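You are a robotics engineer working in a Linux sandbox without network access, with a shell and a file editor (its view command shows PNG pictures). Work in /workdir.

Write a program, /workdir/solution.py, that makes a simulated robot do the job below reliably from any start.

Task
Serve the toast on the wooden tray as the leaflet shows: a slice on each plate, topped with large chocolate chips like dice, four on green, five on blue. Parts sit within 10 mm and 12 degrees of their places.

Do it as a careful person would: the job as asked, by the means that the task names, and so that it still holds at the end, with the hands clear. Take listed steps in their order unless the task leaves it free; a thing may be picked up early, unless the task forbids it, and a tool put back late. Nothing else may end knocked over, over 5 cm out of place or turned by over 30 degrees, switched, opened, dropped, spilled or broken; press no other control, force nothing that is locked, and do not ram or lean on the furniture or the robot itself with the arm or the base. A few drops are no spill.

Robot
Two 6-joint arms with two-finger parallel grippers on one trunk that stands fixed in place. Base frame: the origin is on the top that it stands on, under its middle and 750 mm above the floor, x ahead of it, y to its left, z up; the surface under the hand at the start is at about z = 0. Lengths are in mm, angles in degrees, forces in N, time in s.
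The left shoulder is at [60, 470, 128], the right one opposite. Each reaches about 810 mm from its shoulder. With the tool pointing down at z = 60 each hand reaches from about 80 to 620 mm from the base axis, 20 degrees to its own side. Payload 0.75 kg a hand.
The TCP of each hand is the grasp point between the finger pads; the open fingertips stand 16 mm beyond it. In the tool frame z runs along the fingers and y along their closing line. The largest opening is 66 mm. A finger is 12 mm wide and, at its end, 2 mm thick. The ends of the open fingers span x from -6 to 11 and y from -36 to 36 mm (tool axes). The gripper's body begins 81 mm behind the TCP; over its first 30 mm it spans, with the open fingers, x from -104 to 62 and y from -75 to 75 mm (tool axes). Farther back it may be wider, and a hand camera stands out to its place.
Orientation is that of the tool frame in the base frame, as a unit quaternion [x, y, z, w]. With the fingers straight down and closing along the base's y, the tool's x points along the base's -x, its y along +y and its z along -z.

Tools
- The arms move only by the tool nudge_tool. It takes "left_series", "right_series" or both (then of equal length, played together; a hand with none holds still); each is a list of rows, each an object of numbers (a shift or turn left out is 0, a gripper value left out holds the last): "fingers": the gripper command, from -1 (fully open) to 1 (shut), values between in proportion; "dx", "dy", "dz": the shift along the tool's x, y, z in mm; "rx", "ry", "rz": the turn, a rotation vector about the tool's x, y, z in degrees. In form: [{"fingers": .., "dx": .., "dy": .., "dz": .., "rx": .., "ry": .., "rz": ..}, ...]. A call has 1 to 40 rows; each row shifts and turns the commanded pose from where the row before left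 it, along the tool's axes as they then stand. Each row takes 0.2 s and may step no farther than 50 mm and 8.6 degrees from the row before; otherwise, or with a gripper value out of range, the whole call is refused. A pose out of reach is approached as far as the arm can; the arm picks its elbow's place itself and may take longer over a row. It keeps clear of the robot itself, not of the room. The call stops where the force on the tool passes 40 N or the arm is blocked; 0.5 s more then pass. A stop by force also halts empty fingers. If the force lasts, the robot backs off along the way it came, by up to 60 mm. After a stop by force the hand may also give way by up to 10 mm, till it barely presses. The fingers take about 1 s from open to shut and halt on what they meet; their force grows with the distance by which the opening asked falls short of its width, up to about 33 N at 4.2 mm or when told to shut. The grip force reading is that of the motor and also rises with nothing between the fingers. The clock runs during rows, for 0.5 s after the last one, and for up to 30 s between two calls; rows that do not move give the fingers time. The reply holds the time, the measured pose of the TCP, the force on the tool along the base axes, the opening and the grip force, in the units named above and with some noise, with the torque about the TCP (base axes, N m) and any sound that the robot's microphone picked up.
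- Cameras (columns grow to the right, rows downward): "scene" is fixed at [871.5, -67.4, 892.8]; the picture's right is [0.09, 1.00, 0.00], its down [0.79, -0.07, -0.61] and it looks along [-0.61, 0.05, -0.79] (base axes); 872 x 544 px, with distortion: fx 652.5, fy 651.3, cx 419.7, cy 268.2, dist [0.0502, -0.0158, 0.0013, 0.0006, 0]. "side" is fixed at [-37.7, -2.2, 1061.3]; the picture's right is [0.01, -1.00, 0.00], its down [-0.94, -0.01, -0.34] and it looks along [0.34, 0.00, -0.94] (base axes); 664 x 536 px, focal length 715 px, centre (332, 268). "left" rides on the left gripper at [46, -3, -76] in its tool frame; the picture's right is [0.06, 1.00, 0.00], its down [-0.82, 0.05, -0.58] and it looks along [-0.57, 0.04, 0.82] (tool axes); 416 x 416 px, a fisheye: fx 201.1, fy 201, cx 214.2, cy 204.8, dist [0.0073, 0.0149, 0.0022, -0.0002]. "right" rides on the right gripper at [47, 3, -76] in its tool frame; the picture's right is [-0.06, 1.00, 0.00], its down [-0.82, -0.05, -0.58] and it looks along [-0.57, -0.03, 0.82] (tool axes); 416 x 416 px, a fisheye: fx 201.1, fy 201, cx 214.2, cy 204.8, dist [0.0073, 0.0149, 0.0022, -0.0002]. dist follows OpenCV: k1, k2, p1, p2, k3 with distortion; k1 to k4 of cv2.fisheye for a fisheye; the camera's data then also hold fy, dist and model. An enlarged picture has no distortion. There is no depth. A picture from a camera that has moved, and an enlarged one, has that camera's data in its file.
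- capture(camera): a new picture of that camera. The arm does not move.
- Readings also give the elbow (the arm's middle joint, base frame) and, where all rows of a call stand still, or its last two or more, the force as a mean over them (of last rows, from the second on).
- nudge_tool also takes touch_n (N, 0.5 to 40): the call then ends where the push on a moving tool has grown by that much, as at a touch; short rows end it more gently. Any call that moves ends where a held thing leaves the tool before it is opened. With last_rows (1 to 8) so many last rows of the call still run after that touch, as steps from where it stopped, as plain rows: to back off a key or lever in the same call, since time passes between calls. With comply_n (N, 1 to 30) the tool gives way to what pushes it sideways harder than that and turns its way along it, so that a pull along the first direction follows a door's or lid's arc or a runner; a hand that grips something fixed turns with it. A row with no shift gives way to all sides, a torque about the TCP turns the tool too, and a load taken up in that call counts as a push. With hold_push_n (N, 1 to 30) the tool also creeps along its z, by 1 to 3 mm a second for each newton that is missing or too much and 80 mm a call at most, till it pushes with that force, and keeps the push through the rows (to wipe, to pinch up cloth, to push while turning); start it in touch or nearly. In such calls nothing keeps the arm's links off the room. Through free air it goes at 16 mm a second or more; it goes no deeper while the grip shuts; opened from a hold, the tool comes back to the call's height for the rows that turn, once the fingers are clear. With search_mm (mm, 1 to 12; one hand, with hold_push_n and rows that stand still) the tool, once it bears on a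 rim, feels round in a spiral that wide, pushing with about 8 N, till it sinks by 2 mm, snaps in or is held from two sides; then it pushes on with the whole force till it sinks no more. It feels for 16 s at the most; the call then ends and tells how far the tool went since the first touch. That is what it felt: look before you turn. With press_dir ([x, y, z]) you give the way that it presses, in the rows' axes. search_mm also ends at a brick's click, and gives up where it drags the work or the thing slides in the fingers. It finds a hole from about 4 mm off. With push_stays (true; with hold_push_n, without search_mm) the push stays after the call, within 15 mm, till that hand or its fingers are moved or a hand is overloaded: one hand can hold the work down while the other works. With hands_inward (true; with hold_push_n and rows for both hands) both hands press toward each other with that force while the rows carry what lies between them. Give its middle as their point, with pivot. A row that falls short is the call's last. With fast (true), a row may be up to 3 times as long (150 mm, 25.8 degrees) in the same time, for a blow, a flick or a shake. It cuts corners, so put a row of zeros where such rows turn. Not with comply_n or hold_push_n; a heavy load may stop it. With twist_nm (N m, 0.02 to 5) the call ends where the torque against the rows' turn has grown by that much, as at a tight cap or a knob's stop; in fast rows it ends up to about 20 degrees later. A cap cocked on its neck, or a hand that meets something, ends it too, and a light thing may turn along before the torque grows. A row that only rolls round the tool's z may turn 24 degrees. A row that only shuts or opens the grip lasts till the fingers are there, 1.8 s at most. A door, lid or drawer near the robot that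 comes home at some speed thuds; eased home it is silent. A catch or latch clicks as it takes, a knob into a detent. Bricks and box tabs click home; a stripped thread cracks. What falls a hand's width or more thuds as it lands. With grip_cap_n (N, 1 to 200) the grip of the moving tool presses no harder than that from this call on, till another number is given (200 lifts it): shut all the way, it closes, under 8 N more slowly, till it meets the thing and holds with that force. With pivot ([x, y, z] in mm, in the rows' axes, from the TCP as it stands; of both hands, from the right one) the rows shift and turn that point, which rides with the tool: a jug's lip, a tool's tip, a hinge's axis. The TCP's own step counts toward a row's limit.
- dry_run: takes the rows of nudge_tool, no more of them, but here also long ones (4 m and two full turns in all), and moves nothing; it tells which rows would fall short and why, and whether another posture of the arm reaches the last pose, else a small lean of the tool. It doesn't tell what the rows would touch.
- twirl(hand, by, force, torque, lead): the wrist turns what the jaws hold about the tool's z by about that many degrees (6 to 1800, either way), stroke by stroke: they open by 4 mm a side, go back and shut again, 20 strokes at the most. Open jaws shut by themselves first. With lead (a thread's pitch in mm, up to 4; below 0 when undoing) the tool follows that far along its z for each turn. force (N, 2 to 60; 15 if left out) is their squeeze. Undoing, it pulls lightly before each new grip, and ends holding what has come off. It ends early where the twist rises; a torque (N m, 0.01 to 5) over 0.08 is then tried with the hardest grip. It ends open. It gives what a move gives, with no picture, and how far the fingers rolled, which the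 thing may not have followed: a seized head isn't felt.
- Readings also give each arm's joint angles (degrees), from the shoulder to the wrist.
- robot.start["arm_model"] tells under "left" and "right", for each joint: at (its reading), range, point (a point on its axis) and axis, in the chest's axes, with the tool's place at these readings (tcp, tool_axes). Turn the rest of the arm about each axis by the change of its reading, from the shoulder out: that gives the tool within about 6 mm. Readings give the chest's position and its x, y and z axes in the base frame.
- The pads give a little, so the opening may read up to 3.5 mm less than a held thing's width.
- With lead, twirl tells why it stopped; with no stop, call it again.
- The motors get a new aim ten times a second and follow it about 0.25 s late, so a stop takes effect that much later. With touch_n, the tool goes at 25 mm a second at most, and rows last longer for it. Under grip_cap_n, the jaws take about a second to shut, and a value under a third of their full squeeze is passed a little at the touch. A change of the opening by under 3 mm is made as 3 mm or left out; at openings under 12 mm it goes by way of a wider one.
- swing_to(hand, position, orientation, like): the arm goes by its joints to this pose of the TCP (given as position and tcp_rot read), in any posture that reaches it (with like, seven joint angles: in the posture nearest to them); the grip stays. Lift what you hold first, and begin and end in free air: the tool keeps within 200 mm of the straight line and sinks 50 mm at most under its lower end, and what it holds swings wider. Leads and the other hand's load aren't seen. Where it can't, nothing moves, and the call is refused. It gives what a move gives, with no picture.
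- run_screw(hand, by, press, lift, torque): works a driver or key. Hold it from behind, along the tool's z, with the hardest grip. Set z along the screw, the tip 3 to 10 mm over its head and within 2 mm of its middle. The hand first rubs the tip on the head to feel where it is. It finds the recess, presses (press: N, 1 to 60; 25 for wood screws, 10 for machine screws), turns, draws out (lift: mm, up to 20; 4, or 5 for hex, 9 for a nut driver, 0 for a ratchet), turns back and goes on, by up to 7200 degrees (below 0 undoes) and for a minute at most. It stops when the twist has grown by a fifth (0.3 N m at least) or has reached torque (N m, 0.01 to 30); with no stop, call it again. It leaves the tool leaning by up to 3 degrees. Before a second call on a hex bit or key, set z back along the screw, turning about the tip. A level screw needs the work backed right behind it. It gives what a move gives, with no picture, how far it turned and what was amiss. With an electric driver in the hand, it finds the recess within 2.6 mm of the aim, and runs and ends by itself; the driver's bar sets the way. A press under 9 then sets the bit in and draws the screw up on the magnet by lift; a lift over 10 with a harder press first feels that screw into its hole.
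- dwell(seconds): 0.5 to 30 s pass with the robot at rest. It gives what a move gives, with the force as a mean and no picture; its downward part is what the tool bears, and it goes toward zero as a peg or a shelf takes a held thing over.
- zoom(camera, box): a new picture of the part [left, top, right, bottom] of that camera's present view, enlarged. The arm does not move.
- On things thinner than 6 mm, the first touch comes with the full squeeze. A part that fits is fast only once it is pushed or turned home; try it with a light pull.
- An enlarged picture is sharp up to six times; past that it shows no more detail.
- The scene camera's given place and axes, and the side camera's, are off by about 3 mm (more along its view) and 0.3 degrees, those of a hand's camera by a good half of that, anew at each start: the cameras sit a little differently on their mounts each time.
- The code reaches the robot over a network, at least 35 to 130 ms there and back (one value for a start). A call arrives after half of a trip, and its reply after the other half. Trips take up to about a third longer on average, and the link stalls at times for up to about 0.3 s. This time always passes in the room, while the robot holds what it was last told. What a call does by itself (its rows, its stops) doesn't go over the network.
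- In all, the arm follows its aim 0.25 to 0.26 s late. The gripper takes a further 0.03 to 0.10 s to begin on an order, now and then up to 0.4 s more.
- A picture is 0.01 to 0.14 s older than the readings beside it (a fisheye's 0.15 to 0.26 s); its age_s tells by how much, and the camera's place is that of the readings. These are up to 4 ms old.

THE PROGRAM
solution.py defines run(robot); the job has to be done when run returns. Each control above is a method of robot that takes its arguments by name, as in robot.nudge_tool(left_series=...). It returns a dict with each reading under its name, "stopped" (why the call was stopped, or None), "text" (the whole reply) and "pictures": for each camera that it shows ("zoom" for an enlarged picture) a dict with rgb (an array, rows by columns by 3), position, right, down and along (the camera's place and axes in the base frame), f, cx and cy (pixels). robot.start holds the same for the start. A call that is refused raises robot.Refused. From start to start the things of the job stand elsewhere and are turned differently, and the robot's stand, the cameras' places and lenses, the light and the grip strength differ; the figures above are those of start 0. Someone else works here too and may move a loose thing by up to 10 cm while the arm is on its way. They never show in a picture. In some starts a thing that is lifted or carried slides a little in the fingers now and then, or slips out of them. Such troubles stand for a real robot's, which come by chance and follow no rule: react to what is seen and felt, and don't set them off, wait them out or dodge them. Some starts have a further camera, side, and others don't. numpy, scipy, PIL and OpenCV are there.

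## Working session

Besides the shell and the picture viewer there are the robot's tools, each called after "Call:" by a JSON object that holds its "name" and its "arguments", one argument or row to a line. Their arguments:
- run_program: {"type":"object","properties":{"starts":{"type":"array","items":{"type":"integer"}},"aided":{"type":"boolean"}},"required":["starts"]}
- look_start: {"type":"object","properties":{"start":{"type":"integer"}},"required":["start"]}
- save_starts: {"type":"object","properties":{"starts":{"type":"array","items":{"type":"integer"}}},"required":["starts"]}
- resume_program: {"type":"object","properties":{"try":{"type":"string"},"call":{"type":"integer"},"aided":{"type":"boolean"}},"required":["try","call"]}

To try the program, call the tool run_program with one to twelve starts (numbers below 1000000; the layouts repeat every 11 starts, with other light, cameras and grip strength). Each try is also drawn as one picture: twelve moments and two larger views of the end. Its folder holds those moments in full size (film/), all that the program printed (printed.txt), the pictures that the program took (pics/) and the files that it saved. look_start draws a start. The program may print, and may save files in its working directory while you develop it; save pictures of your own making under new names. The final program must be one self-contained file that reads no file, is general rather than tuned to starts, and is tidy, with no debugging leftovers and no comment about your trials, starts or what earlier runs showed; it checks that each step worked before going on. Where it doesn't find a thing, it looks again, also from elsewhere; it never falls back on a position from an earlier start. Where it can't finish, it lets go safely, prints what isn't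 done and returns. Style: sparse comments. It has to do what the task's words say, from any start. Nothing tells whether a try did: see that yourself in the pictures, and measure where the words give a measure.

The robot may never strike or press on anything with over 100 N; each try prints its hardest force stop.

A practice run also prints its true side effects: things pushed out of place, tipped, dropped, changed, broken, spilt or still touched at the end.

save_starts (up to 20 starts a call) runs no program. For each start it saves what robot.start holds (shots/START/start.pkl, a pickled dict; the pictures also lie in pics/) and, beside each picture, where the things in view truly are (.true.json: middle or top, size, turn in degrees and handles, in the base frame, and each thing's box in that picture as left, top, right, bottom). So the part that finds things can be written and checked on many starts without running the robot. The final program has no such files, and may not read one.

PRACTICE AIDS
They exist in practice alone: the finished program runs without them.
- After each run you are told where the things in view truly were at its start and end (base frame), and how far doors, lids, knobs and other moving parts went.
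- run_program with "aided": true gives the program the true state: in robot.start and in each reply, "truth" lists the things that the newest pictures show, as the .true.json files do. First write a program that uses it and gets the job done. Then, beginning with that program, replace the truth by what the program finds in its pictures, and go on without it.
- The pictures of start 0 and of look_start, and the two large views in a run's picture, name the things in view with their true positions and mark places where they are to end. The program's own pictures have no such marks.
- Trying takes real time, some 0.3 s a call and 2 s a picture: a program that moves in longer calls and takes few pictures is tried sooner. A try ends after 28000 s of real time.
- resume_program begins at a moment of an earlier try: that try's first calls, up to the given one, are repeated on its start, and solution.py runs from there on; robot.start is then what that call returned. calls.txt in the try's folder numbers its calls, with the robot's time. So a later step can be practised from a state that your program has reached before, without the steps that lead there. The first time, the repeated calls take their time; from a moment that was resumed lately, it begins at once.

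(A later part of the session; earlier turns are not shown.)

Call:
{"name": "run_program", "arguments": {
  "starts": [1,5,8],
  "aided": true
}}

```text
start 1: the program ran to its end; ended at 165 s after 84 calls; force stops 0; side effects: none; picture: runs/013_start1/film.png
truly, at the start (base frame, mm): wooden tray middle [281.0, 12.0, 9.0], turned 83.0 degrees; green plate middle [158.0, 305.0, 10.0], turned 86.0 degrees; toast slice middle [351.0, 328.0, 67.0], turned -94.0 degrees; large chocolate chip middle [567.0, -281.0, 10.0], turned -52.0 degrees; large chocolate chip middle [578.0, -242.0, 10.0], turned -5.0 degrees; large chocolate chip middle [553.0, -209.0, 10.0], turned 42.0 degrees; large chocolate chip middle [512.0, -208.0, 10.0], turned 89.0 degrees; blue plate middle [148.0, -307.0, 10.0], turned -19.0 degrees; toast slice middle [403.0, 325.0, 67.0], turned -94.0 degrees; large chocolate chip middle [486.0, -239.0, 10.0], turned 136.0 degrees; large chocolate chip middle [494.0, -279.0, 10.0], turned -177.0 degrees; large chocolate chip middle [530.0, -298.0, 10.0], turned -130.0 degrees; large chocolate chip middle [548.0, -251.0, 10.0], turned -83.0 degrees; large chocolate chip middle [514.0, -251.0, 10.0], turned -36.0 degrees; leaflet middle [569.0, 142.0, 133.0], turned -92.0 degrees; wooden toast stand middle [377.0, 327.0, 28.0], turned -94.0 degrees
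truly, at the end (base frame, mm): wooden tray middle [281.0, 12.0, 9.0], turned 83.0 degrees; green plate middle [295.0, 92.0, 15.0], turned -102.0 degrees; toast slice middle [325.0, 88.0, 26.0], turned -97.0 degrees; large chocolate chip middle [567.0, -281.0, 10.0], turned -52.0 degrees; large chocolate chip middle [578.0, -242.0, 10.0], turned -5.0 degrees; large chocolate chip middle [553.0, -209.0, 10.0], turned 42.0 degrees; large chocolate chip middle [512.0, -208.0, 10.0], turned 89.0 degrees; blue plate middle [275.0, -70.0, 15.0], turned -44.0 degrees; toast slice middle [402.0, 325.0, 67.0], turned -94.0 degrees; large chocolate chip middle [486.0, -239.0, 10.0], turned 136.0 degrees; large chocolate chip middle [494.0, -279.0, 10.0], turned -177.0 degrees; large chocolate chip middle [530.0, -298.0, 10.0], turned -130.0 degrees; large chocolate chip middle [548.0, -251.0, 10.0], turned -83.0 degrees; large chocolate chip middle [514.0, -251.0, 10.0], turned -36.0 degrees; leaflet middle [569.0, 142.0, 133.0], turned -92.0 degrees; wooden toast stand middle [376.0, 327.0, 28.0], turned -94.0 degrees
plan green plate 0.34 [ 0.5  0.5 -0.7] 
[40 p16 82s] SET off [ 4.  -0.3  0.8] green plate [290.5  92.1  14.2] yaw -96 tilt 1 | true [294.0, 92.0, 15.0] yaw -102.0 tilt 0 z [5.0, 24.0]
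plan blue plate 0.41 [-0.7  0.2 -0.7] 
[61 p22 118s] SET off [ 2.6 -0.4  0.5] blue plate [270.8 -68.8  14.1] yaw -96 tilt 0 | true [275.0, -70.0, 15.0] yaw -44.0 tilt 0 z [5.0, 24.0]
plan slice 0.40 [-0.3 -1.   0. ] (180, 44)
[72 p25 140s] left None op 8.7 slice [346.7 328.2 126.1] yaw -94 tilt 89 | true [349.0, 327.0, 125.0] yaw -94.0 tilt 90 z [70.0, 180.0]
[74 p26] left misses ['slice']
[74 p26 149s] left False op 8.7 slice [271.7  92.8  97. ] yaw -97 tilt 44 | true [275.0, 93.0, 98.0] yaw -96.0 tilt 45 z [55.0, 141.0]
[75 p27 149s] scene True op 8.7 slice [272.4  92.3  97.5] yaw -96 tilt 44 | true [275.0, 93.0, 98.0] yaw -96.0 tilt 45 z [55.0, 141.0]
[76 p28 149s] side None op 8.7 slice [272.6  92.4  97. ] yaw -96 tilt 44 | true [275.0, 93.0, 98.0] yaw -96.0 tilt 45 z [55.0, 141.0]
[84 p29] left misses ['slice']
Traceback (most recent call last):
  File "solution.py", line 1268, in run
    try: _plain_run(rec)
         ~~~~~~~~~~^^^^^
  File "solution.py", line 1212, in run
    job.lay_slice(name, toast)
    ~~~~~~~~~~~~~^^^^^^^^^^^^^
  File "solution.py", line 1219, in g
    r = f(s, *a, **k)
  File "solution.py", line 1200, in lay_slice
    self.see(arm, toast)
    ~~~~~~~~^^^^^^^^^^^^
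  File "solution.py", line 1067, in see
    raise Trouble(f'the {thing.name} is not where it was')
<run_path>.Trouble: the slice is not where it was
calls 84 pics 29 time 164.8

start 5: the program ran to its end; ended at 70 s after 38 calls; force stops 0; side effects: none; picture: runs/013_start5/film.png
truly, at the start (base frame, mm): wooden tray middle [269.0, 9.0, 9.0], turned -15.0 degrees; green plate middle [179.0, 287.0, 10.0], turned -48.0 degrees; toast slice middle [413.0, 270.0, 67.0], turned -106.0 degrees; large chocolate chip middle [448.0, -435.0, 10.0], turned -90.0 degrees; large chocolate chip middle [481.0, -411.0, 10.0], turned -43.0 degrees; large chocolate chip middle [482.0, -370.0, 10.0], turned 4.0 degrees; large chocolate chip middle [451.0, -344.0, 10.0], turned 51.0 degrees; blue plate middle [166.0, -261.0, 10.0], turned 12.0 degrees; toast slice middle [463.0, 256.0, 67.0], turned -106.0 degrees; large chocolate chip middle [411.0, -351.0, 10.0], turned 98.0 degrees; large chocolate chip middle [392.0, -387.0, 10.0], turned 145.0 degrees; large chocolate chip middle [408.0, -424.0, 10.0], turned -168.0 degrees; large chocolate chip middle [452.0, -400.0, 10.0], turned -121.0 degrees; large chocolate chip middle [425.0, -379.0, 10.0], turned -74.0 degrees; wooden toast stand middle [438.0, 263.0, 28.0], turned -106.0 degrees; wide yellow dish middle [439.0, -389.0, 16.0], turned -90.0 degrees
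truly, at the end (base frame, mm): wooden tray middle [269.0, 9.0, 9.0], turned -15.0 degrees; green plate middle [200.0, 31.0, 15.0], turned -52.0 degrees; toast slice middle [413.0, 270.0, 67.0], turned -106.0 degrees; large chocolate chip middle [448.0, -435.0, 10.0], turned -90.0 degrees; large chocolate chip middle [481.0, -411.0, 10.0], turned -43.0 degrees; large chocolate chip middle [482.0, -370.0, 10.0], turned 4.0 degrees; large chocolate chip middle [451.0, -344.0, 10.0], turned 51.0 degrees; blue plate middle [166.0, -261.0, 10.0], turned 12.0 degrees; toast slice middle [463.0, 256.0, 67.0], turned -106.0 degrees; large chocolate chip middle [411.0, -351.0, 10.0], turned 98.0 degrees; large chocolate chip middle [392.0, -387.0, 10.0], turned 145.0 degrees; large chocolate chip middle [408.0, -424.0, 10.0], turned -168.0 degrees; large chocolate chip middle [452.0, -400.0, 10.0], turned -121.0 degrees; large chocolate chip middle [425.0, -379.0, 10.0], turned -74.0 degrees; wooden toast stand middle [438.0, 263.0, 28.0], turned -106.0 degrees; wide yellow dish middle [439.0, -389.0, 16.0], turned -90.0 degrees
plan green plate 0.36 [-0.5 -0.5 -0.7] 
[38 p16 70s] SET off [8.3 0.4 0.2] green plate [200.7  31.7  13.8] yaw -15 tilt 1 | true [200.0, 31.0, 15.0] yaw -52.0 tilt 0 z [5.0, 24.0]
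plan blue plate 0.00 0.0 
Traceback (most recent call last):
  File "solution.py", line 1268, in run
    try: _plain_run(rec)
         ~~~~~~~~~~^^^^^
  File "solution.py", line 1210, in run
    job.set_plate(name)
    ~~~~~~~~~~~~~^^^^^^
  File "solution.py", line 1219, in g
    r = f(s, *a, **k)
  File "solution.py", line 1110, in set_plate
    raise Trouble(f'the {plate.name} cannot be reached')
<run_path>.Trouble: the blue plate cannot be reached
calls 38 pics 16 time 69.9

start 8: the program ran to its end; ended at 36 s after 18 calls; force stops 0; side effects: none; picture: runs/013_start8/film.png
truly, at the start (base frame, mm): wooden tray middle [245.0, 0.0, 9.0], turned -90.0 degrees; green plate middle [18.0, 178.0, 10.0], turned -17.0 degrees; toast slice middle [334.0, 283.0, 67.0], turned -94.0 degrees; large chocolate chip middle [378.0, -335.0, 10.0], turned -81.0 degrees; large chocolate chip middle [407.0, -305.0, 10.0], turned -34.0 degrees; large chocolate chip middle [402.0, -265.0, 10.0], turned 13.0 degrees; large chocolate chip middle [367.0, -244.0, 10.0], turned 60.0 degrees; blue plate middle [123.0, -274.0, 10.0], turned 179.0 degrees; toast slice middle [386.0, 280.0, 67.0], turned -94.0 degrees; large chocolate chip middle [329.0, -257.0, 10.0], turned 107.0 degrees; large chocolate chip middle [316.0, -296.0, 10.0], turned 154.0 degrees; large chocolate chip middle [338.0, -330.0, 10.0], turned -159.0 degrees; large chocolate chip middle [377.0, -299.0, 10.0], turned -112.0 degrees; large chocolate chip middle [347.0, -282.0, 10.0], turned -65.0 degrees; wide yellow dish middle [362.0, -290.0, 16.0], turned -81.0 degrees; leaflet middle [572.0, 28.0, 133.0], turned -90.0 degrees
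truly, at the end (base frame, mm): wooden tray middle [245.0, 0.0, 9.0], turned -90.0 degrees; green plate middle [18.0, 178.0, 10.0], turned -17.0 degrees; toast slice middle [334.0, 283.0, 67.0], turned -94.0 degrees; large chocolate chip middle [378.0, -335.0, 10.0], turned -81.0 degrees; large chocolate chip middle [407.0, -305.0, 10.0], turned -34.0 degrees; large chocolate chip middle [402.0, -265.0, 10.0], turned 13.0 degrees; large chocolate chip middle [367.0, -244.0, 10.0], turned 60.0 degrees; blue plate middle [123.0, -274.0, 10.0], turned 179.0 degrees; toast slice middle [386.0, 280.0, 67.0], turned -94.0 degrees; large chocolate chip middle [329.0, -257.0, 10.0], turned 107.0 degrees; large chocolate chip middle [316.0, -296.0, 10.0], turned 154.0 degrees; large chocolate chip middle [338.0, -330.0, 10.0], turned -159.0 degrees; large chocolate chip middle [377.0, -299.0, 10.0], turned -112.0 degrees; large chocolate chip middle [347.0, -282.0, 10.0], turned -65.0 degrees; wide yellow dish middle [362.0, -290.0, 16.0], turned -81.0 degrees; wooden toast stand middle [360.0, 281.0, 28.0], turned -94.0 degrees
plan green plate 0.33 [ 0.7  0.  -0.7] 
Traceback (most recent call last):
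  File "solution.py", line 1268, in run
    try: _plain_run(rec)
         ~~~~~~~~~~^^^^^
  File "solution.py", line 1210, in run
    job.set_plate(name)
    ~~~~~~~~~~~~~^^^^^^
  File "solution.py", line 1219, in g
    r = f(s, *a, **k)
  File "solution.py", line 1112, in set_plate
    self.go(arm, up(back(plate.at() @ grip, 45), 40), 17)
    ~~~~~~~^^^^^^^^^^^^^^^^^^^^^^^^^^^^^^^^^^^^^^^^^^^^^^
  File "solution.py", line 1032, in go
    raise Trouble(f'the {arm.side} arm has no clear way')
<run_path>.Trouble: the left arm has no clear way
calls 18 pics 10 time 36.1
```

```bash
cd /workdir && cat build.sh && wc -l src/*.py dev/*.py && cat src/10_geometry.py src/20_things.py
```

```text
#!/bin/bash
# ./build.sh final | ./build.sh dev [extra files]
cd /workdir
if [ "$1" = final ]; then cat src/*.py > solution.py
else shift; cat src/*.py "$@" dev/hooks.py > solution.py; fi
python3 -m py_compile solution.py && wc -l solution.py
  174 src/10_geometry.py
  136 src/20_things.py
  241 src/30_vision.py
  189 src/40_arm.py
  113 src/50_scene.py
  107 src/60_room.py
   55 src/65_grips.py
  197 src/70_job.py
   14 dev/an1.py
   18 dev/an2.py
   28 dev/an3.py
    8 dev/an4.py
   32 dev/base.py
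    9 dev/calls.py
   22 dev/chk0.py
   10 dev/col.py
    3 dev/ed.py
   15 dev/fr.py
   43 dev/hooks.py
   22 dev/kin.py
   35 dev/load.py
   52 dev/replay.py
   45 dev/shape.py
   16 dev/t1.py
   23 dev/t2.py
   32 dev/t3.py
   12 dev/t4.py
   13 dev/t5.py
   19 dev/talk.py
   98 dev/vis.py
    2 dev/wd.py
   63 dev/x1.py
   30 dev/x2.py
 1876 total
"""Serve toast on the tray: two plates, a slice on each, and chocolate chips like dice.

Poses are 4x4 matrices; lengths are in mm and angles in degrees.
"""
import functools
import itertools
import math
import time

import cv2
import numpy as np
from scipy.spatial.transform import Rotation


class Trouble(Exception):
    """A step did not work."""


# Geometry

def move(x=0.0, y=0.0, z=0.0):
    T = np.eye(4)
    T[:3, 3] = x, y, z
    return T


def turn(i, j, angle):
    T = np.eye(4)
    T[i, i] = T[j, j] = math.cos(math.radians(angle))
    T[j, i] = math.sin(math.radians(angle))
    T[i, j] = -T[j, i]
    return T


def Rx(angle):
    return turn(1, 2, angle)


def Ry(angle):
    return turn(2, 0, angle)


def Rz(angle):
    return turn(0, 1, angle)


def inv(T):
    U = np.eye(4)
    U[:3, :3] = T[:3, :3].T
    U[:3, 3] = -U[:3, :3] @ T[:3, 3]
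    return U


def twist(v):
    T = move(*v[:3])
    T[:3, :3] = cv2.Rodrigues(np.radians(v[3:6]))[0]
    return T


def untwist(T):
    return np.r_[T[:3, 3], Rotation.from_matrix(T[:3, :3]).as_rotvec(degrees=True)]


def apply(T, points):
    return np.asarray(points) @ T[:3, :3].T + T[:3, 3]


def norm(v):
    return np.linalg.norm(v, axis=-1)


def unit(v):
    return v / (norm(v)[..., None] + 1e-12)


def bearing(v):
    return math.degrees(math.atan2(v[1], v[0]))


def tilt(T):
    return math.degrees(math.acos(min(1.0, max(-1.0, T[2, 2]))))


def wrap(angle):
    return (angle + 180) % 360 - 180


def ring(radius, z, count=72):
    a = (np.arange(count) + 0.5) * 2 * np.pi / count
    return np.c_[radius * np.cos(a), radius * np.sin(a), np.full(count, z)]


def rounded(half_x, half_y, radius, z):
    points = ring(radius, z, 32)
    return points + np.sign(points) * [half_x - radius, half_y - radius, 0]


def grid(xs, ys, zs):
    return np.array(list(itertools.product(xs, ys, zs)), float)


def linearise(function, x, states):
    value = function(x)
    slope = np.zeros((len(value), len(x)))
    for i in states:
        y = x.copy()
        y[i] += 0.01
        slope[:, i] = (function(y) - value) / 0.01
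    return value, slope


class Belief:
    """One Gaussian over the errors of the arms, the cameras and the things' places."""

    def __init__(self):
        self.x = np.zeros(0)
        self.P = np.zeros((0, 0))

    def add(self, sigma):
        index = len(self.x) + np.arange(len(sigma))
        self.x = np.pad(self.x, (0, len(sigma)))
        self.P = np.pad(self.P, (0, len(sigma)))
        self.loosen(index, sigma)
        return index

    def loosen(self, index, sigma):
        self.P[index, index] += np.square(sigma)

    def fade(self, index, keep, sigma):
        self.x[index] *= keep
        self.P[index] *= keep
        self.P[:, index] *= keep
        self.loosen(index, np.multiply(sigma, math.sqrt(1 - keep ** 2)))

    def spread(self, miss, states):
        value, slope = linearise(miss, self.x, states)
        return value, slope @ self.P @ slope.T

    def surprise(self, miss, states, weight):
        value, spread = self.spread(miss, states)
        return value @ np.linalg.solve(np.eye(len(value)) + weight @ spread, weight @ value)

    def fuse(self, miss, states, weight):
        x = self.x
        for _ in range(3):
            value, slope = linearise(miss, x, states)
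            cross = self.P @ slope.T
            gain = cross @ np.linalg.solve(np.eye(len(value)) + weight @ slope @ cross, weight)
            x = self.x - gain @ (value + slope @ (self.x - x))
        self.x = x
        self.P -= gain @ cross.T
        self.P = (self.P + self.P.T) / 2


class Frame:
    """An uncertain pose that rides on a parent: the room (None), an arm or another frame."""

    def __init__(self, belief, pose, sigma, parent=None):
        self.belief = belief
        self.index = belief.add(np.zeros(6))
        self.put(pose, sigma, parent)

    def put(self, pose, sigma, parent=None):
        self.parent = parent
        self.rest = inv(parent.at()) @ pose if parent else pose
        self.belief.fade(self.index, 0, sigma)

    def at(self, x=None):
        x = self.belief.x if x is None else x
        pose = self.rest @ twist(x[self.index])
        return self.parent.at(x) @ pose if self.parent else pose

    def states(self):
        return set(self.index) | (self.parent.states() if self.parent else set())


# The things

TRAY_FLOOR = 5.0
DISH_FLOOR = 4.0
PLATE_RADIUS = 75.0
PLATE_RIM = 17.0
SLICE_ON_PLATE = 15.0
SLICE_THICKNESS = 12.0
SLICE_SIDE = np.array([(0, 57.4), (16, 55.3), (27, 49.6), (34.5, 42), (39, 30), (42.5, 10),
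                       (43, -43), (42, -49), (37.5, -52.6)])
SLICE_OUTLINE = np.vstack([SLICE_SIDE, SLICE_SIDE[:0:-1] * [-1, 1]])
SLICE_IN_RACK = [move(x, 0, 64.6) @ Rz(90) @ Rx(90) for x in (-26, 26)]
BOARD = Rz(-90) @ Rx(60)
# Strips across the leaflet: how far up, from where and to where.
BOARD_PRINTED = [(42, 62, 192), (92, 62, 192), (62, -85, 35), (92, -80, 40), (195, -190, -112)]
BOARD_BLANK = [(15, -90, 205), (125, -90, 50), (125, -205, -145), (150, -205, 95),
               (240, -205, 205)]

# The leaflet's plan: plates along the tray, chips about a slice's middle.
PLATE_PLACES = {'green': -81.0, 'blue': 81.0}
CORNERS = [(-24, 27), (24, 27), (-24, -27), (24, -27)]
CHIP_PLACES = {'green': CORNERS, 'blue': [(0, 0)] + CORNERS}

RESTING = np.array([1, 1, 0, 0, 0, 0.5])
LEVEL = np.array([0, 0, 0.3, 0.15, 0.15, 0])


def solid(pose, half, radius=0.0):
    """A box about the pose whose upright edges are rounded."""
    return pose, np.array(half, float), radius


def disc(radius, z):
    points = grid(np.arange(-radius, radius + 1, 5), np.arange(-radius, radius + 1, 5), [z])
    return points[norm(points[:, :2]) <= radius]


def within_slice(point):
    return cv2.pointPolygonTest(np.float32(SLICE_OUTLINE), tuple(point[:2]), False) > 0


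class Thing(Frame):
    hulls = ()
    solids = ()
    marks = None
    yaws = (0,)
    symmetric = False
    colour = 'wood'
    rank = 0

    def __init__(self, belief, name):
        super().__init__(belief, np.eye(4), np.zeros(6))
        self.name = name
        self.known = False
        self.hues = []

    def shapes(self):
        return self.hulls

    def template(self):
        """Groups of points that show the thing's colour (1) or do not (-1)."""
        return [(self.marks, 1)]

    def corners(self, pose):
        return apply(pose, self.hulls[0][::3])

    def held(self):
        return isinstance(self.parent, Arm)


class Tray(Thing):
    hulls = [np.vstack([rounded(172.5, 92.5, 15, 15.5), rounded(169.5, 89.5, 12, 0)])]
    solids = [solid(move(0, y, 8.5), (172.5, 3.5, 8.5)) for y in (-89, 89)]
    solids += [solid(move(x, 0, 8.5), (3.5, 92.5, 8.5)) for x in (-169, 169)]
    marks = grid(np.arange(-170, 171, 5), np.arange(-90, 91, 5), [10])
    yaws = range(0, 180, 4)


class Plate(Thing):
    hulls = [np.vstack([ring(PLATE_RADIUS, 17.5), ring(50, 0)])]
    solids = [solid(move(z=9.5), (75, 75, 9.5), 75)]
    marks = disc(75, 15)
    symmetric = True
    colour = 'glaze'
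    rank = 1


class Dish(Thing):
    hulls = [np.vstack([ring(82, 30), ring(68, 3)])]
    solids = [solid(move(z=15.5), (83, 83, 15.5), 83)]
    marks = disc(80, 25)
    symmetric = True
    colour = 'yellow'
    rank = 1


class Slice(Thing):
    hulls = [np.array([(x, y, z) for x, y in SLICE_OUTLINE for z in (-5.5, 5.5)])]
    solids = [solid(move(y=2.4), (43, 55, 6), 6)]
    marks = np.array([point for point in disc(70, 5) if within_slice(point)])
    yaws = range(0, 360, 10)
    colour = 'toast'
    rank = 2


class Rack(Thing):
    hulls = [grid((-50, 50), (-50, 50), (0, 12))]
    solids = [solid(move(z=27.5), (50, 50, 27.5))]
    yaws = range(0, 180, 6)
    rank = 3
    slices = ()

    def filled(self):
        return [s.rest for s in self.slices if s.parent is self]

    def shapes(self):
        return self.hulls + [apply(T, Slice.hulls[0]) for T in self.filled()]

    def template(self):
        faces = Slice.marks[Slice.marks[:, 1] % 25 == 0] * [1, 1, 0]
        base = grid(range(-45, 46, 10), range(-45, 46, 10), [10])
        return [(np.vstack([base] + [apply(T, faces) for T in self.filled()]), 1)]


class Leaflet(Thing):
    hulls = [apply(BOARD, grid((-210, 210), (0, 305), (0, -3)))]
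    solids = [solid(BOARD @ move(0, 152, -50), (210, 155, 50))]
    yaws = range(-15, 16, 3)
    colour = 'print'
    rank = 4

    def template(self):
        return [(apply(BOARD, [(u, v, 0) for v, a, b in strips for u in range(a, b, 5)]), sign)
                for strips, sign in ((BOARD_PRINTED, 1), (BOARD_BLANK, -1))]
```

```bash
cd /workdir && cat src/30_vision.py src/40_arm.py
```

```text
# Pictures

def silhouette(points, step):
    """Points along the outline of a convex body as seen from the origin, and their tangents."""
    rays = unit(points)
    axis = unit(rays.mean(0))
    for _ in range(60):
        worst = np.argmin(rays @ axis)
        if rays[worst] @ axis > 0.15:
            break
        axis = unit(axis + 0.1 * rays[worst])
    across = unit(np.cross(axis, np.eye(3)[np.argmin(abs(axis))]))
    flat = np.c_[rays @ across, rays @ np.cross(axis, across)]
    flat /= np.maximum(rays @ axis, 0.02)[:, None]
    order = cv2.convexHull(np.float32(1000 * flat), returnPoints=False)[:, 0]
    corners = points[np.r_[order, order[0]]]
    sides = np.diff(corners, axis=0)
    ends = np.r_[0, np.cumsum(norm(sides))]
    along = np.arange(step / 2, ends[-1], step)
    side = np.searchsorted(ends, along) - 1
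    tangents = unit(sides)[side]
    return corners[side] + tangents * (along - ends[side])[:, None], tangents


def sample(image, pixels):
    pixels = np.float32(pixels)
    return cv2.remap(image, pixels[..., 0], pixels[..., 1], cv2.INTER_LINEAR)


def camera_pose(picture):
    u, _, v = np.linalg.svd(np.c_[picture['right'], picture['down'], picture['along']])
    pose = move(*picture['position'])
    pose[:3, :3] = u @ v
    return pose


class Camera(Frame):
    def __init__(self, belief, name, pose, sigma, arm=None):
        super().__init__(belief, pose, sigma, arm)
        self.name = name
        self.white = None


class View:
    """A picture as colour maps that shadows change little."""

    def __init__(self, camera, picture):
        self.camera = camera
        self.lens = picture
        rgb = cv2.GaussianBlur(np.float32(picture['rgb']), (0, 0), 0.7)
        log = np.log(rgb + 8)
        green = log[..., 1] - (log[..., 0] + log[..., 2]) / 2
        warm = (log[..., 0] - log[..., 2]) / 2
        self.bright = rgb.max(2)
        if camera.white is None:
            table = (self.bright > 90) & (abs(green) < 0.1) & (abs(warm) < 0.25)
            camera.white = [np.median(c[table]) if table.any() else 0 for c in (green, warm)]
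        self.green = green - np.float32(camera.white[0])
        self.warm = warm - np.float32(camera.white[1])
        self.glaze = self.green - np.maximum(self.warm, self.warm / 4)
        self.inside = np.zeros(self.bright.shape, np.uint8)
        self.inside[2:-2, 2:-2] = 1
        if picture.get('model') == 'fisheye':
            rows, columns = np.indices(self.bright.shape)
            far = np.hypot(columns - picture['cx'], rows - picture['cy']) > 1.07 * picture['f']
            self.inside[far] = 0

    def colour(self, name):
        """About 1 on a thing of that colour and 0 around it."""
        if name == 'glaze':
            return np.clip(self.glaze, -0.1, 0.2) / 0.1
        if name == 'yellow':
            return np.clip(self.warm, 0, 0.7) / 0.5
        if name == 'toast':
            return np.clip(self.warm, -0.1, 0.8) / 0.3
        if name == 'dark':
            return 1 - np.minimum(self.bright, 200) / 100
        return np.clip(self.warm, -0.1, 0.45) / 0.3

    def evidence(self, name):
        """From -1 where the colour is not that one to 1 where it is."""
        if name == 'glaze':
            level = (self.glaze - 0.05) / 0.04
        elif name == 'yellow':
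            level = np.minimum((self.green - 0.11) / 0.05, (self.warm - 0.2) / 0.1)
        elif name == 'print':
            level = (cv2.morphologyEx(self.warm, cv2.MORPH_CLOSE, np.ones((9, 9))) - 0.21) / 0.07
        else:
            level = (self.warm - 0.17) / 0.08
        return np.clip(level, -1, 1)

    def pixels(self, points):
        lens = self.lens
        k = lens.get('dist')
        if lens.get('model') == 'fisheye':
            r = np.hypot(points[:, 0], points[:, 1]) + 1e-9
            t = np.arctan2(r, points[:, 2])
            t *= np.polyval([k[3], k[2], k[1], k[0], 1], t * t)
            flat = points[:, :2] * (t / r)[:, None]
        else:
            flat = np.clip(points[:, :2] / np.maximum(points[:, 2:], 1), -5, 5)
            if k is not None:
                a, b = flat.T
                r = np.minimum(a * a + b * b, 2)
                gain = np.polyval([k[4], k[1], k[0], 1], r) + 2 * (k[2] * b + k[3] * a)
                flat = flat * gain[:, None] + r[:, None] * [k[3], k[2]]
        return flat * [lens['f'], lens.get('fy', lens['f'])] + [lens['cx'], lens['cy']]

    def ray(self, pixel):
        flat = np.zeros(2)
        for _ in range(12):
            r = norm(flat)
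            ray = np.r_[flat * np.sinc(r / np.pi), np.cos(r)]
            flat += 0.7 * (pixel - self.pixels(1000 * ray[None])[0]) / self.lens['f']
        return ray

    def cover(self, bodies, margin):
        """The pixels on convex bodies, which are given in the camera's frame."""
        mask = np.zeros_like(self.inside)
        for body in bodies:
            if unit(body)[:, 2].max() > 0.1:
                outline = np.int32(np.round(self.pixels(silhouette(body, 4)[0])))
                cv2.fillPoly(mask, [outline], 1)
                if margin:
                    cv2.polylines(mask, [outline], True, 1, 2 * margin)
        return mask

    def outline(self, hulls, pose):
        """Outline points in the thing's frame, with their pixels and outward normals."""
        bodies = [apply(pose, hull) for hull in hulls]
        parts = []
        for body in bodies:
            points, tangents = silhouette(body, 1.0)
            pixels = self.pixels(points)
            steps = self.pixels(points + tangents) - pixels
            keep = np.diff(np.floor(np.cumsum(norm(steps)) / 3), prepend=0) > 0
            others = [other for other in bodies if other is not body]
            free = self.inside > self.cover(others, 2)
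            keep &= sample(np.float32(free), pixels[None])[0] > 0.99
            parts.append((points[keep], pixels[keep], unit(steps[keep])[:, ::-1] * [1, -1]))
        points, pixels, normals = map(np.vstack, zip(*parts))
        return apply(inv(pose), points), pixels, normals


def find_edges(colour, usable, pixels, normals, reach):
    """How far along each normal the colour falls off; NaN where it does not."""
    offsets = np.arange(-reach - 4, reach + 4.1, 0.5)
    lines = pixels[:, None] + offsets[:, None] * normals[:, None]
    taps = np.arange(-6, 7)
    kernel = -np.sign(taps) if reach > 4 else -taps * np.exp(-taps ** 2 / 10)
    kernel = np.float32(kernel / kernel[kernel > 0].sum())[None]
    fall = cv2.filter2D(sample(colour, lines), -1, kernel, borderType=cv2.BORDER_REPLICATE)
    clear = cv2.erode(sample(usable, lines), np.ones((1, 9))) > 0.99
    score = np.minimum(fall, 1.5) * (1 - 0.3 * abs(offsets) / reach)
    score[~clear | (abs(offsets) > reach)] = 0
    rows = np.arange(len(pixels))
    best = np.clip(score.argmax(1), 4, len(offsets) - 5)
    found = score[rows, best] > 0.35
    best += np.argmax([fall[rows, best + d] for d in range(-3, 4)], 0) - 3
    a, b, c = (fall[rows, best + d] for d in (-1, 0, 1))
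    peak = offsets[best] + np.clip((a - c) / np.minimum(a - 2 * b + c, -1e-6), -2, 2) / 4
    return np.where(found, peak, np.nan), clear[:, len(offsets) // 2]


def fit_outline(view, thing, pose, spread, usable):
    """Fit a thing's pose in the camera's frame to the edges in the picture.

    Returns the pose, its information matrix, the share of the visible outline that edges
    bear out, and the number of visible outline points.
    """
    hulls, colour = thing.shapes(), view.colour(thing.colour)
    prior = np.linalg.inv(spread)
    shift, reach = np.zeros(6), None
    for last in range(14, -1, -1):
        points, pixels, normals = view.outline(hulls, pose @ twist(shift))
        if len(points) < 12:
            return pose, None, 0.0, 0

        def across(v):
            return ((view.pixels(apply(pose @ twist(v), points)) - pixels) * normals).sum(1)

        slope = linearise(across, shift, range(6 - thing.symmetric))[1]
        if reach is None:
            sigma = np.sqrt(((slope @ spread) * slope).sum(1))
            reach = np.clip(np.round(2.5 * np.percentile(sigma, 80)), 5, 45)
        edges, visible = find_edges(colour, usable, pixels, normals, reach)
        found = ~np.isnan(edges)
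        edges, slope = edges[found], slope[found]
        scale, step = max(reach / 4, 0.7), np.zeros(6)
        for width in (3, 2, 1.4, 1, 1):
            weight = 1 / (1 + ((edges - slope @ step) / (width * scale)) ** 2) ** 2
            weight /= scale ** 2 * max(2, weight.sum() / 60)
            information = slope.T @ (slope * weight[:, None])
            step = np.linalg.solve(information + prior, slope.T @ (weight * edges) - prior @ shift)
        shift = shift + step
        if reach <= 3 and (abs(slope @ step) < 0.5).all():
            break
        if last < 6 or (abs(slope @ step) < reach / 3).all():
            reach = max(3, np.floor(reach * 0.6))
    common = slope.T @ weight
    information -= np.outer(common, common) / (weight.sum() + 1 / 0.3 ** 2)
    size = norm(np.vstack(hulls)).max()
    floor = np.diag(np.square([0.3] * 3 + [np.degrees(0.4 / size)] * 3))
    information = np.linalg.solve(np.eye(6) + information @ floor, information)
    support = (abs(edges - slope @ step) < 1.6).sum() / max(visible.sum(), 1)
    return pose @ twist(shift), information, support, visible.sum()


def search(thing, views, usable, low, high, height=0.0):
    """The level pose between two corners whose marks fit the views' colours best."""
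    cell, rim = 5.0, 45
    xs, ys = (np.arange(a - rim * cell, b + rim * cell, cell) for a, b in zip(low, high))
    plane = np.stack(np.meshgrid(xs, ys, [height], indexing='ij'), -1).reshape(-1, 3)
    maps = [np.dstack([v.evidence(thing.colour) * u, u]) for v, u in zip(views, usable)]

    @functools.cache
    def layer(level):
        total = 0
        for view, image in zip(views, maps):
            points = apply(inv(view.camera.at()), plane + [0, 0, level])
            total = total + sample(image, view.pixels(points).reshape(len(xs), len(ys), 2))
        return total[..., 0] / np.maximum(total[..., 1], 1)

    def agreement(marks):
        cells, levels = np.int32(np.round(marks[:, :2] / cell)), np.round(marks[:, 2])
        size, total = abs(cells).max(), 0
        for level in np.unique(levels):
            kernel = np.zeros((2 * size + 1,) * 2, np.float32)
            np.add.at(kernel, tuple(cells[levels == level].T + size), 1 / len(marks))
            total = total + cv2.filter2D(layer(level), -1, kernel)
        return total[rim:-rim, rim:-rim]

    best, pose = -np.inf, None
    for yaw in thing.yaws:
        score = np.min([sign * agreement(apply(Rz(yaw), m)) for m, sign in thing.template()], 0)
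        if score.max() > best:
            i, j = np.unravel_index(score.argmax(), score.shape)
            best, pose = score.max(), move(xs[i + rim], ys[j + rim], height) @ Rz(yaw)
    return pose, best


# The arms

UPPER_ARM, FOREARM, HAND, BEND = 305.9, 300.0, 199.7, 11.31
JOINT_LOW = np.array([-165, -95, 35, -165, 14, -165])
JOINT_HIGH = np.array([165, 62, 160, 165, 120, 165])
DRIFT = np.array([0.25, 0.3, 0.4, 0.4, 0.5, 0.4])
FULLY_OPEN = 66.0
TIP = np.array([4.3, 0.0, 16.0])
HAND_BOXES = [((-30, -75, -111), (30, 75, -81)), ((-104, -22, -152), (-55, 22, -108)),
              ((40, -14, -95), (62, 14, -68)), ((-55, -35, -200), (40, 35, -111))]
LINK_BOXES = [((-35, -35, 130), (35, 35, UPPER_ARM + 35)), ((-35, -35, 0), (35, 35, FOREARM + 25))]


def box_points(low, high, step):
    axes = [np.linspace(a, b, int(np.ceil((b - a) / step)) + 1) for a, b in zip(low, high)]
    points = grid(*axes)
    return points[((points == low) | (points == high)).sum(1) >= 2]


HAND_POINTS = np.vstack([box_points(*box, 25) for box in HAND_BOXES])
LINK_POINTS = [box_points(*box, 70) for box in LINK_BOXES]


def finger_pair(opening, depths):
    """Corners of both fingers at these distances behind their tips."""
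    finger = np.vstack([grid((-0.4 - 0.18 * d, 9 + 0.26 * d), (0, 2.3 + 0.22 * d), [TIP[2] - d])
                        for d in depths]) + [0, opening / 2, 0]
    return [finger, finger * [1, -1, 1]]


class Arm:
    """Joint angles are those of a plain six-joint arm with the wrist bent one way only."""

    def __init__(self, robot, belief, side):
        self.robot, self.belief, self.side = robot, belief, side
        self.sign = 1 if side == 'left' else -1
        self.base = move(60, 470 * self.sign, 128)
        self.offset = belief.add([2, 1, 1.2, 4, 2.5, 3])
        self.sag = belief.add([0, 0.25, 0.4, 1.5, 1.5, 0])
        self.drift = belief.add(DRIFT)
        self.load = None
        self.q = None
        self.read(robot.start)
        self.lost()
        picture = robot.start['pictures'][side]
        tool = self.links(self.q)[2]
        self.mount = inv(tool) @ camera_pose(picture)
        self.camera = Camera(belief, side, self.at() @ self.mount, [1, 1, 2, .2, .2, .2], self)

    def links(self, q):
        upper = self.base @ Rz(q[0]) @ Ry(q[1] + BEND)
        fore = upper @ move(z=UPPER_ARM) @ Ry(q[2] - BEND)
        return upper, fore, fore @ move(z=FOREARM) @ Rz(q[3]) @ Ry(q[4]) @ Rz(q[5]) @ move(z=HAND)

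    def joints(self, pose):
        """Joint angles for a tool pose; out of reach they come out beyond the limits."""
        wrist = pose[:3, 3] - HAND * pose[:3, 2] - self.base[:3, 3]
        c = (wrist @ wrist - UPPER_ARM ** 2 - FOREARM ** 2) / (2 * UPPER_ARM * FOREARM)
        elbow = math.acos(min(1.0, max(-1.0, c)))
        lean = 90 - bearing((norm(wrist[:2]), wrist[2]))
        lean -= bearing((UPPER_ARM + FOREARM * math.cos(elbow), FOREARM * math.sin(elbow)))
        elbow = math.degrees(elbow)
        M = inv(Rz(bearing(wrist)) @ Ry(lean + elbow)) @ pose
        return np.array([bearing(wrist), lean - BEND, elbow + BEND,
                         bearing(M[:, 2]), tilt(M), bearing((-M[2, 0], M[2, 1]))])

    def torques(self, q):
        """What the arm's own weight puts on each joint, in N m."""
        upper, fore, tool = self.links(q)
        shoulder, elbow, wrist = upper[:3, 3], fore[:3, 3], tool[:3, 3] - HAND * tool[:3, 2]
        hand = 0.9 * 90 * tool[:3, 2]
        lower = hand + 1.3 * (wrist - elbow)
        whole = lower + 2.1 * (elbow - shoulder)
        pitch = (fore @ Rz(q[3]))[:3, 1]
        pairs = (whole, upper[:3, 1]), (lower, upper[:3, 1]), (hand, fore[:3, 2]), (hand, pitch)
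        return 0.0098 * np.array([0] + [m[0] * a[1] - m[1] * a[0] for m, a in pairs] + [0])

    def error(self, x, torques):
        return x[self.offset] + x[self.drift] + x[self.sag] * torques

    def angles(self, x=None):
        return self.q + self.error(self.belief.x if x is None else x, self.weight)

    def at(self, x=None):
        return self.links(self.angles(x))[2]

    def states(self):
        return set(np.r_[self.offset, self.sag[1:5], self.drift])

    def boxes(self):
        upper, fore, tool = self.links(self.angles())
        half = self.opening / 2 + 15
        boxes = LINK_BOXES + HAND_BOXES + [((-20, -half, -81), (25, half, 16))]
        return list(zip([upper, fore] + [tool] * 5, boxes))

    def read(self, reply):
        pose = move(*reply[self.side + '_position'])
        pose[:3, :3] = Rotation.from_quat(reply[self.side + '_tcp_rot']).as_matrix()
        self.opening = reply[self.side + '_opening']
        self.adopt(pose)

    def adopt(self, reading):
        q = self.joints(reading)
        if self.q is not None:
            self.belief.fade(self.drift, math.exp(-norm(wrap(q - self.q)) / 70), DRIFT)
        self.q, self.weight = q, self.torques(q)

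    def lag(self, q, way):
        """How far the command has to lead the joints against sag and friction."""
        load = self.torques(q)[1]
        sag = np.array([0, -0.2 - 0.13 * load, -0.35, 0, -0.15, 0])
        return sag + way * [0.15, 0.13 + 0.083 * abs(load), 0.4, 0.1, 0.25, 0.1]

    def lost(self):
        """After a stop, the robot's commanded pose is known only roughly."""
        self.way, self.bias = np.zeros(6), np.zeros(6)
        self.aim = self.links(self.q + self.lag(self.q, self.way))[2]
        self.synced = False

    def sync(self):
        if not self.synced:
            orientation = Rotation.from_matrix(self.aim[:3, :3]).as_quat().tolist()
            try:
                self.read(self.robot.swing_to(hand=self.side, position=self.aim[:3, 3].tolist(),
                                              orientation=orientation))
                self.synced = True
            except self.robot.Refused:
                pass

    def send(self, rows, **options):
        for i in range(0, len(rows), 40):
            reply = self.robot.nudge_tool(**{self.side + '_series': rows[i:i + 40]}, **options)
            self.read(reply)
            if reply['stopped']:
                self.lost()
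                raise Trouble(f"the {self.side} arm was stopped: {reply['stopped']}")

    def follow(self, path, opening=None):
        """Go through true joint angles, one row each."""
        rows, last = [], self.q
        for angles in path:
            wanted = angles - self.error(self.belief.x, self.torques(angles))
            self.way = np.clip(self.way + (wanted - last) / 0.08, -1, 1)
            aim = self.links(wanted + self.lag(wanted, self.way) + self.bias)[2]
            count = 1 + int(max(norm(untwist(inv(self.aim) @ aim).reshape(2, 3)) / [45, 8]))
            for left in range(count, 0, -1):
                step = untwist(inv(self.aim) @ aim) / left
                rows.append(dict(zip(('dx', 'dy', 'dz', 'rx', 'ry', 'rz'), step.tolist())))
                self.aim = self.aim @ twist(step)
            last = wanted
        if opening is not None:
            rows[0]['fingers'] = 1 - 2 * opening / FULLY_OPEN
        self.send(rows + [{'dx': 0.0}])
        self.bias = np.clip(self.bias + 0.8 * (last - self.q), -2, 2)

    def line(self, start, end, step):
        """Joint angles along a straight move that eases in and out."""
        shift, spin = end[:3, 3] - start[:3, 3], untwist(inv(start) @ end)[3:]
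        count = 1 + int(1.3 * max(norm(shift), 5 * norm(spin)) / step)
        return [self.joints(move(*t * shift) @ start @ twist(np.r_[0, 0, 0, t * spin]))
                for t in eased(count)]

    def slide(self, pose, step=12, opening=None):
        self.follow(self.line(self.at(), pose, step), opening)

    def settle(self, pose, within=0.8):
        for _ in range(4):
            if norm(self.at()[:3, 3] - pose[:3, 3]) < within:
                break
            self.slide(pose)

    def arrive(self, pose, within=0.8):
        """Stop a little short first, so that friction is met the same way at the end."""
        gap = self.at()[:3, 3] - pose[:3, 3]
        if norm(gap) > 9:
            self.slide(move(*6 * unit(gap)) @ pose)
        self.slide(pose)
        self.settle(pose, within)

    def fingers(self, opening, force=None):
        options = {'grip_cap_n': force} if force else {}
        self.send([{'fingers': 1 - 2 * opening / FULLY_OPEN}, {'dx': 0.0}], **options)


def eased(count):
    t = np.arange(1, count + 1) / count
    return t - 0.4 * np.sin(2 * np.pi * t) / (2 * np.pi)
```

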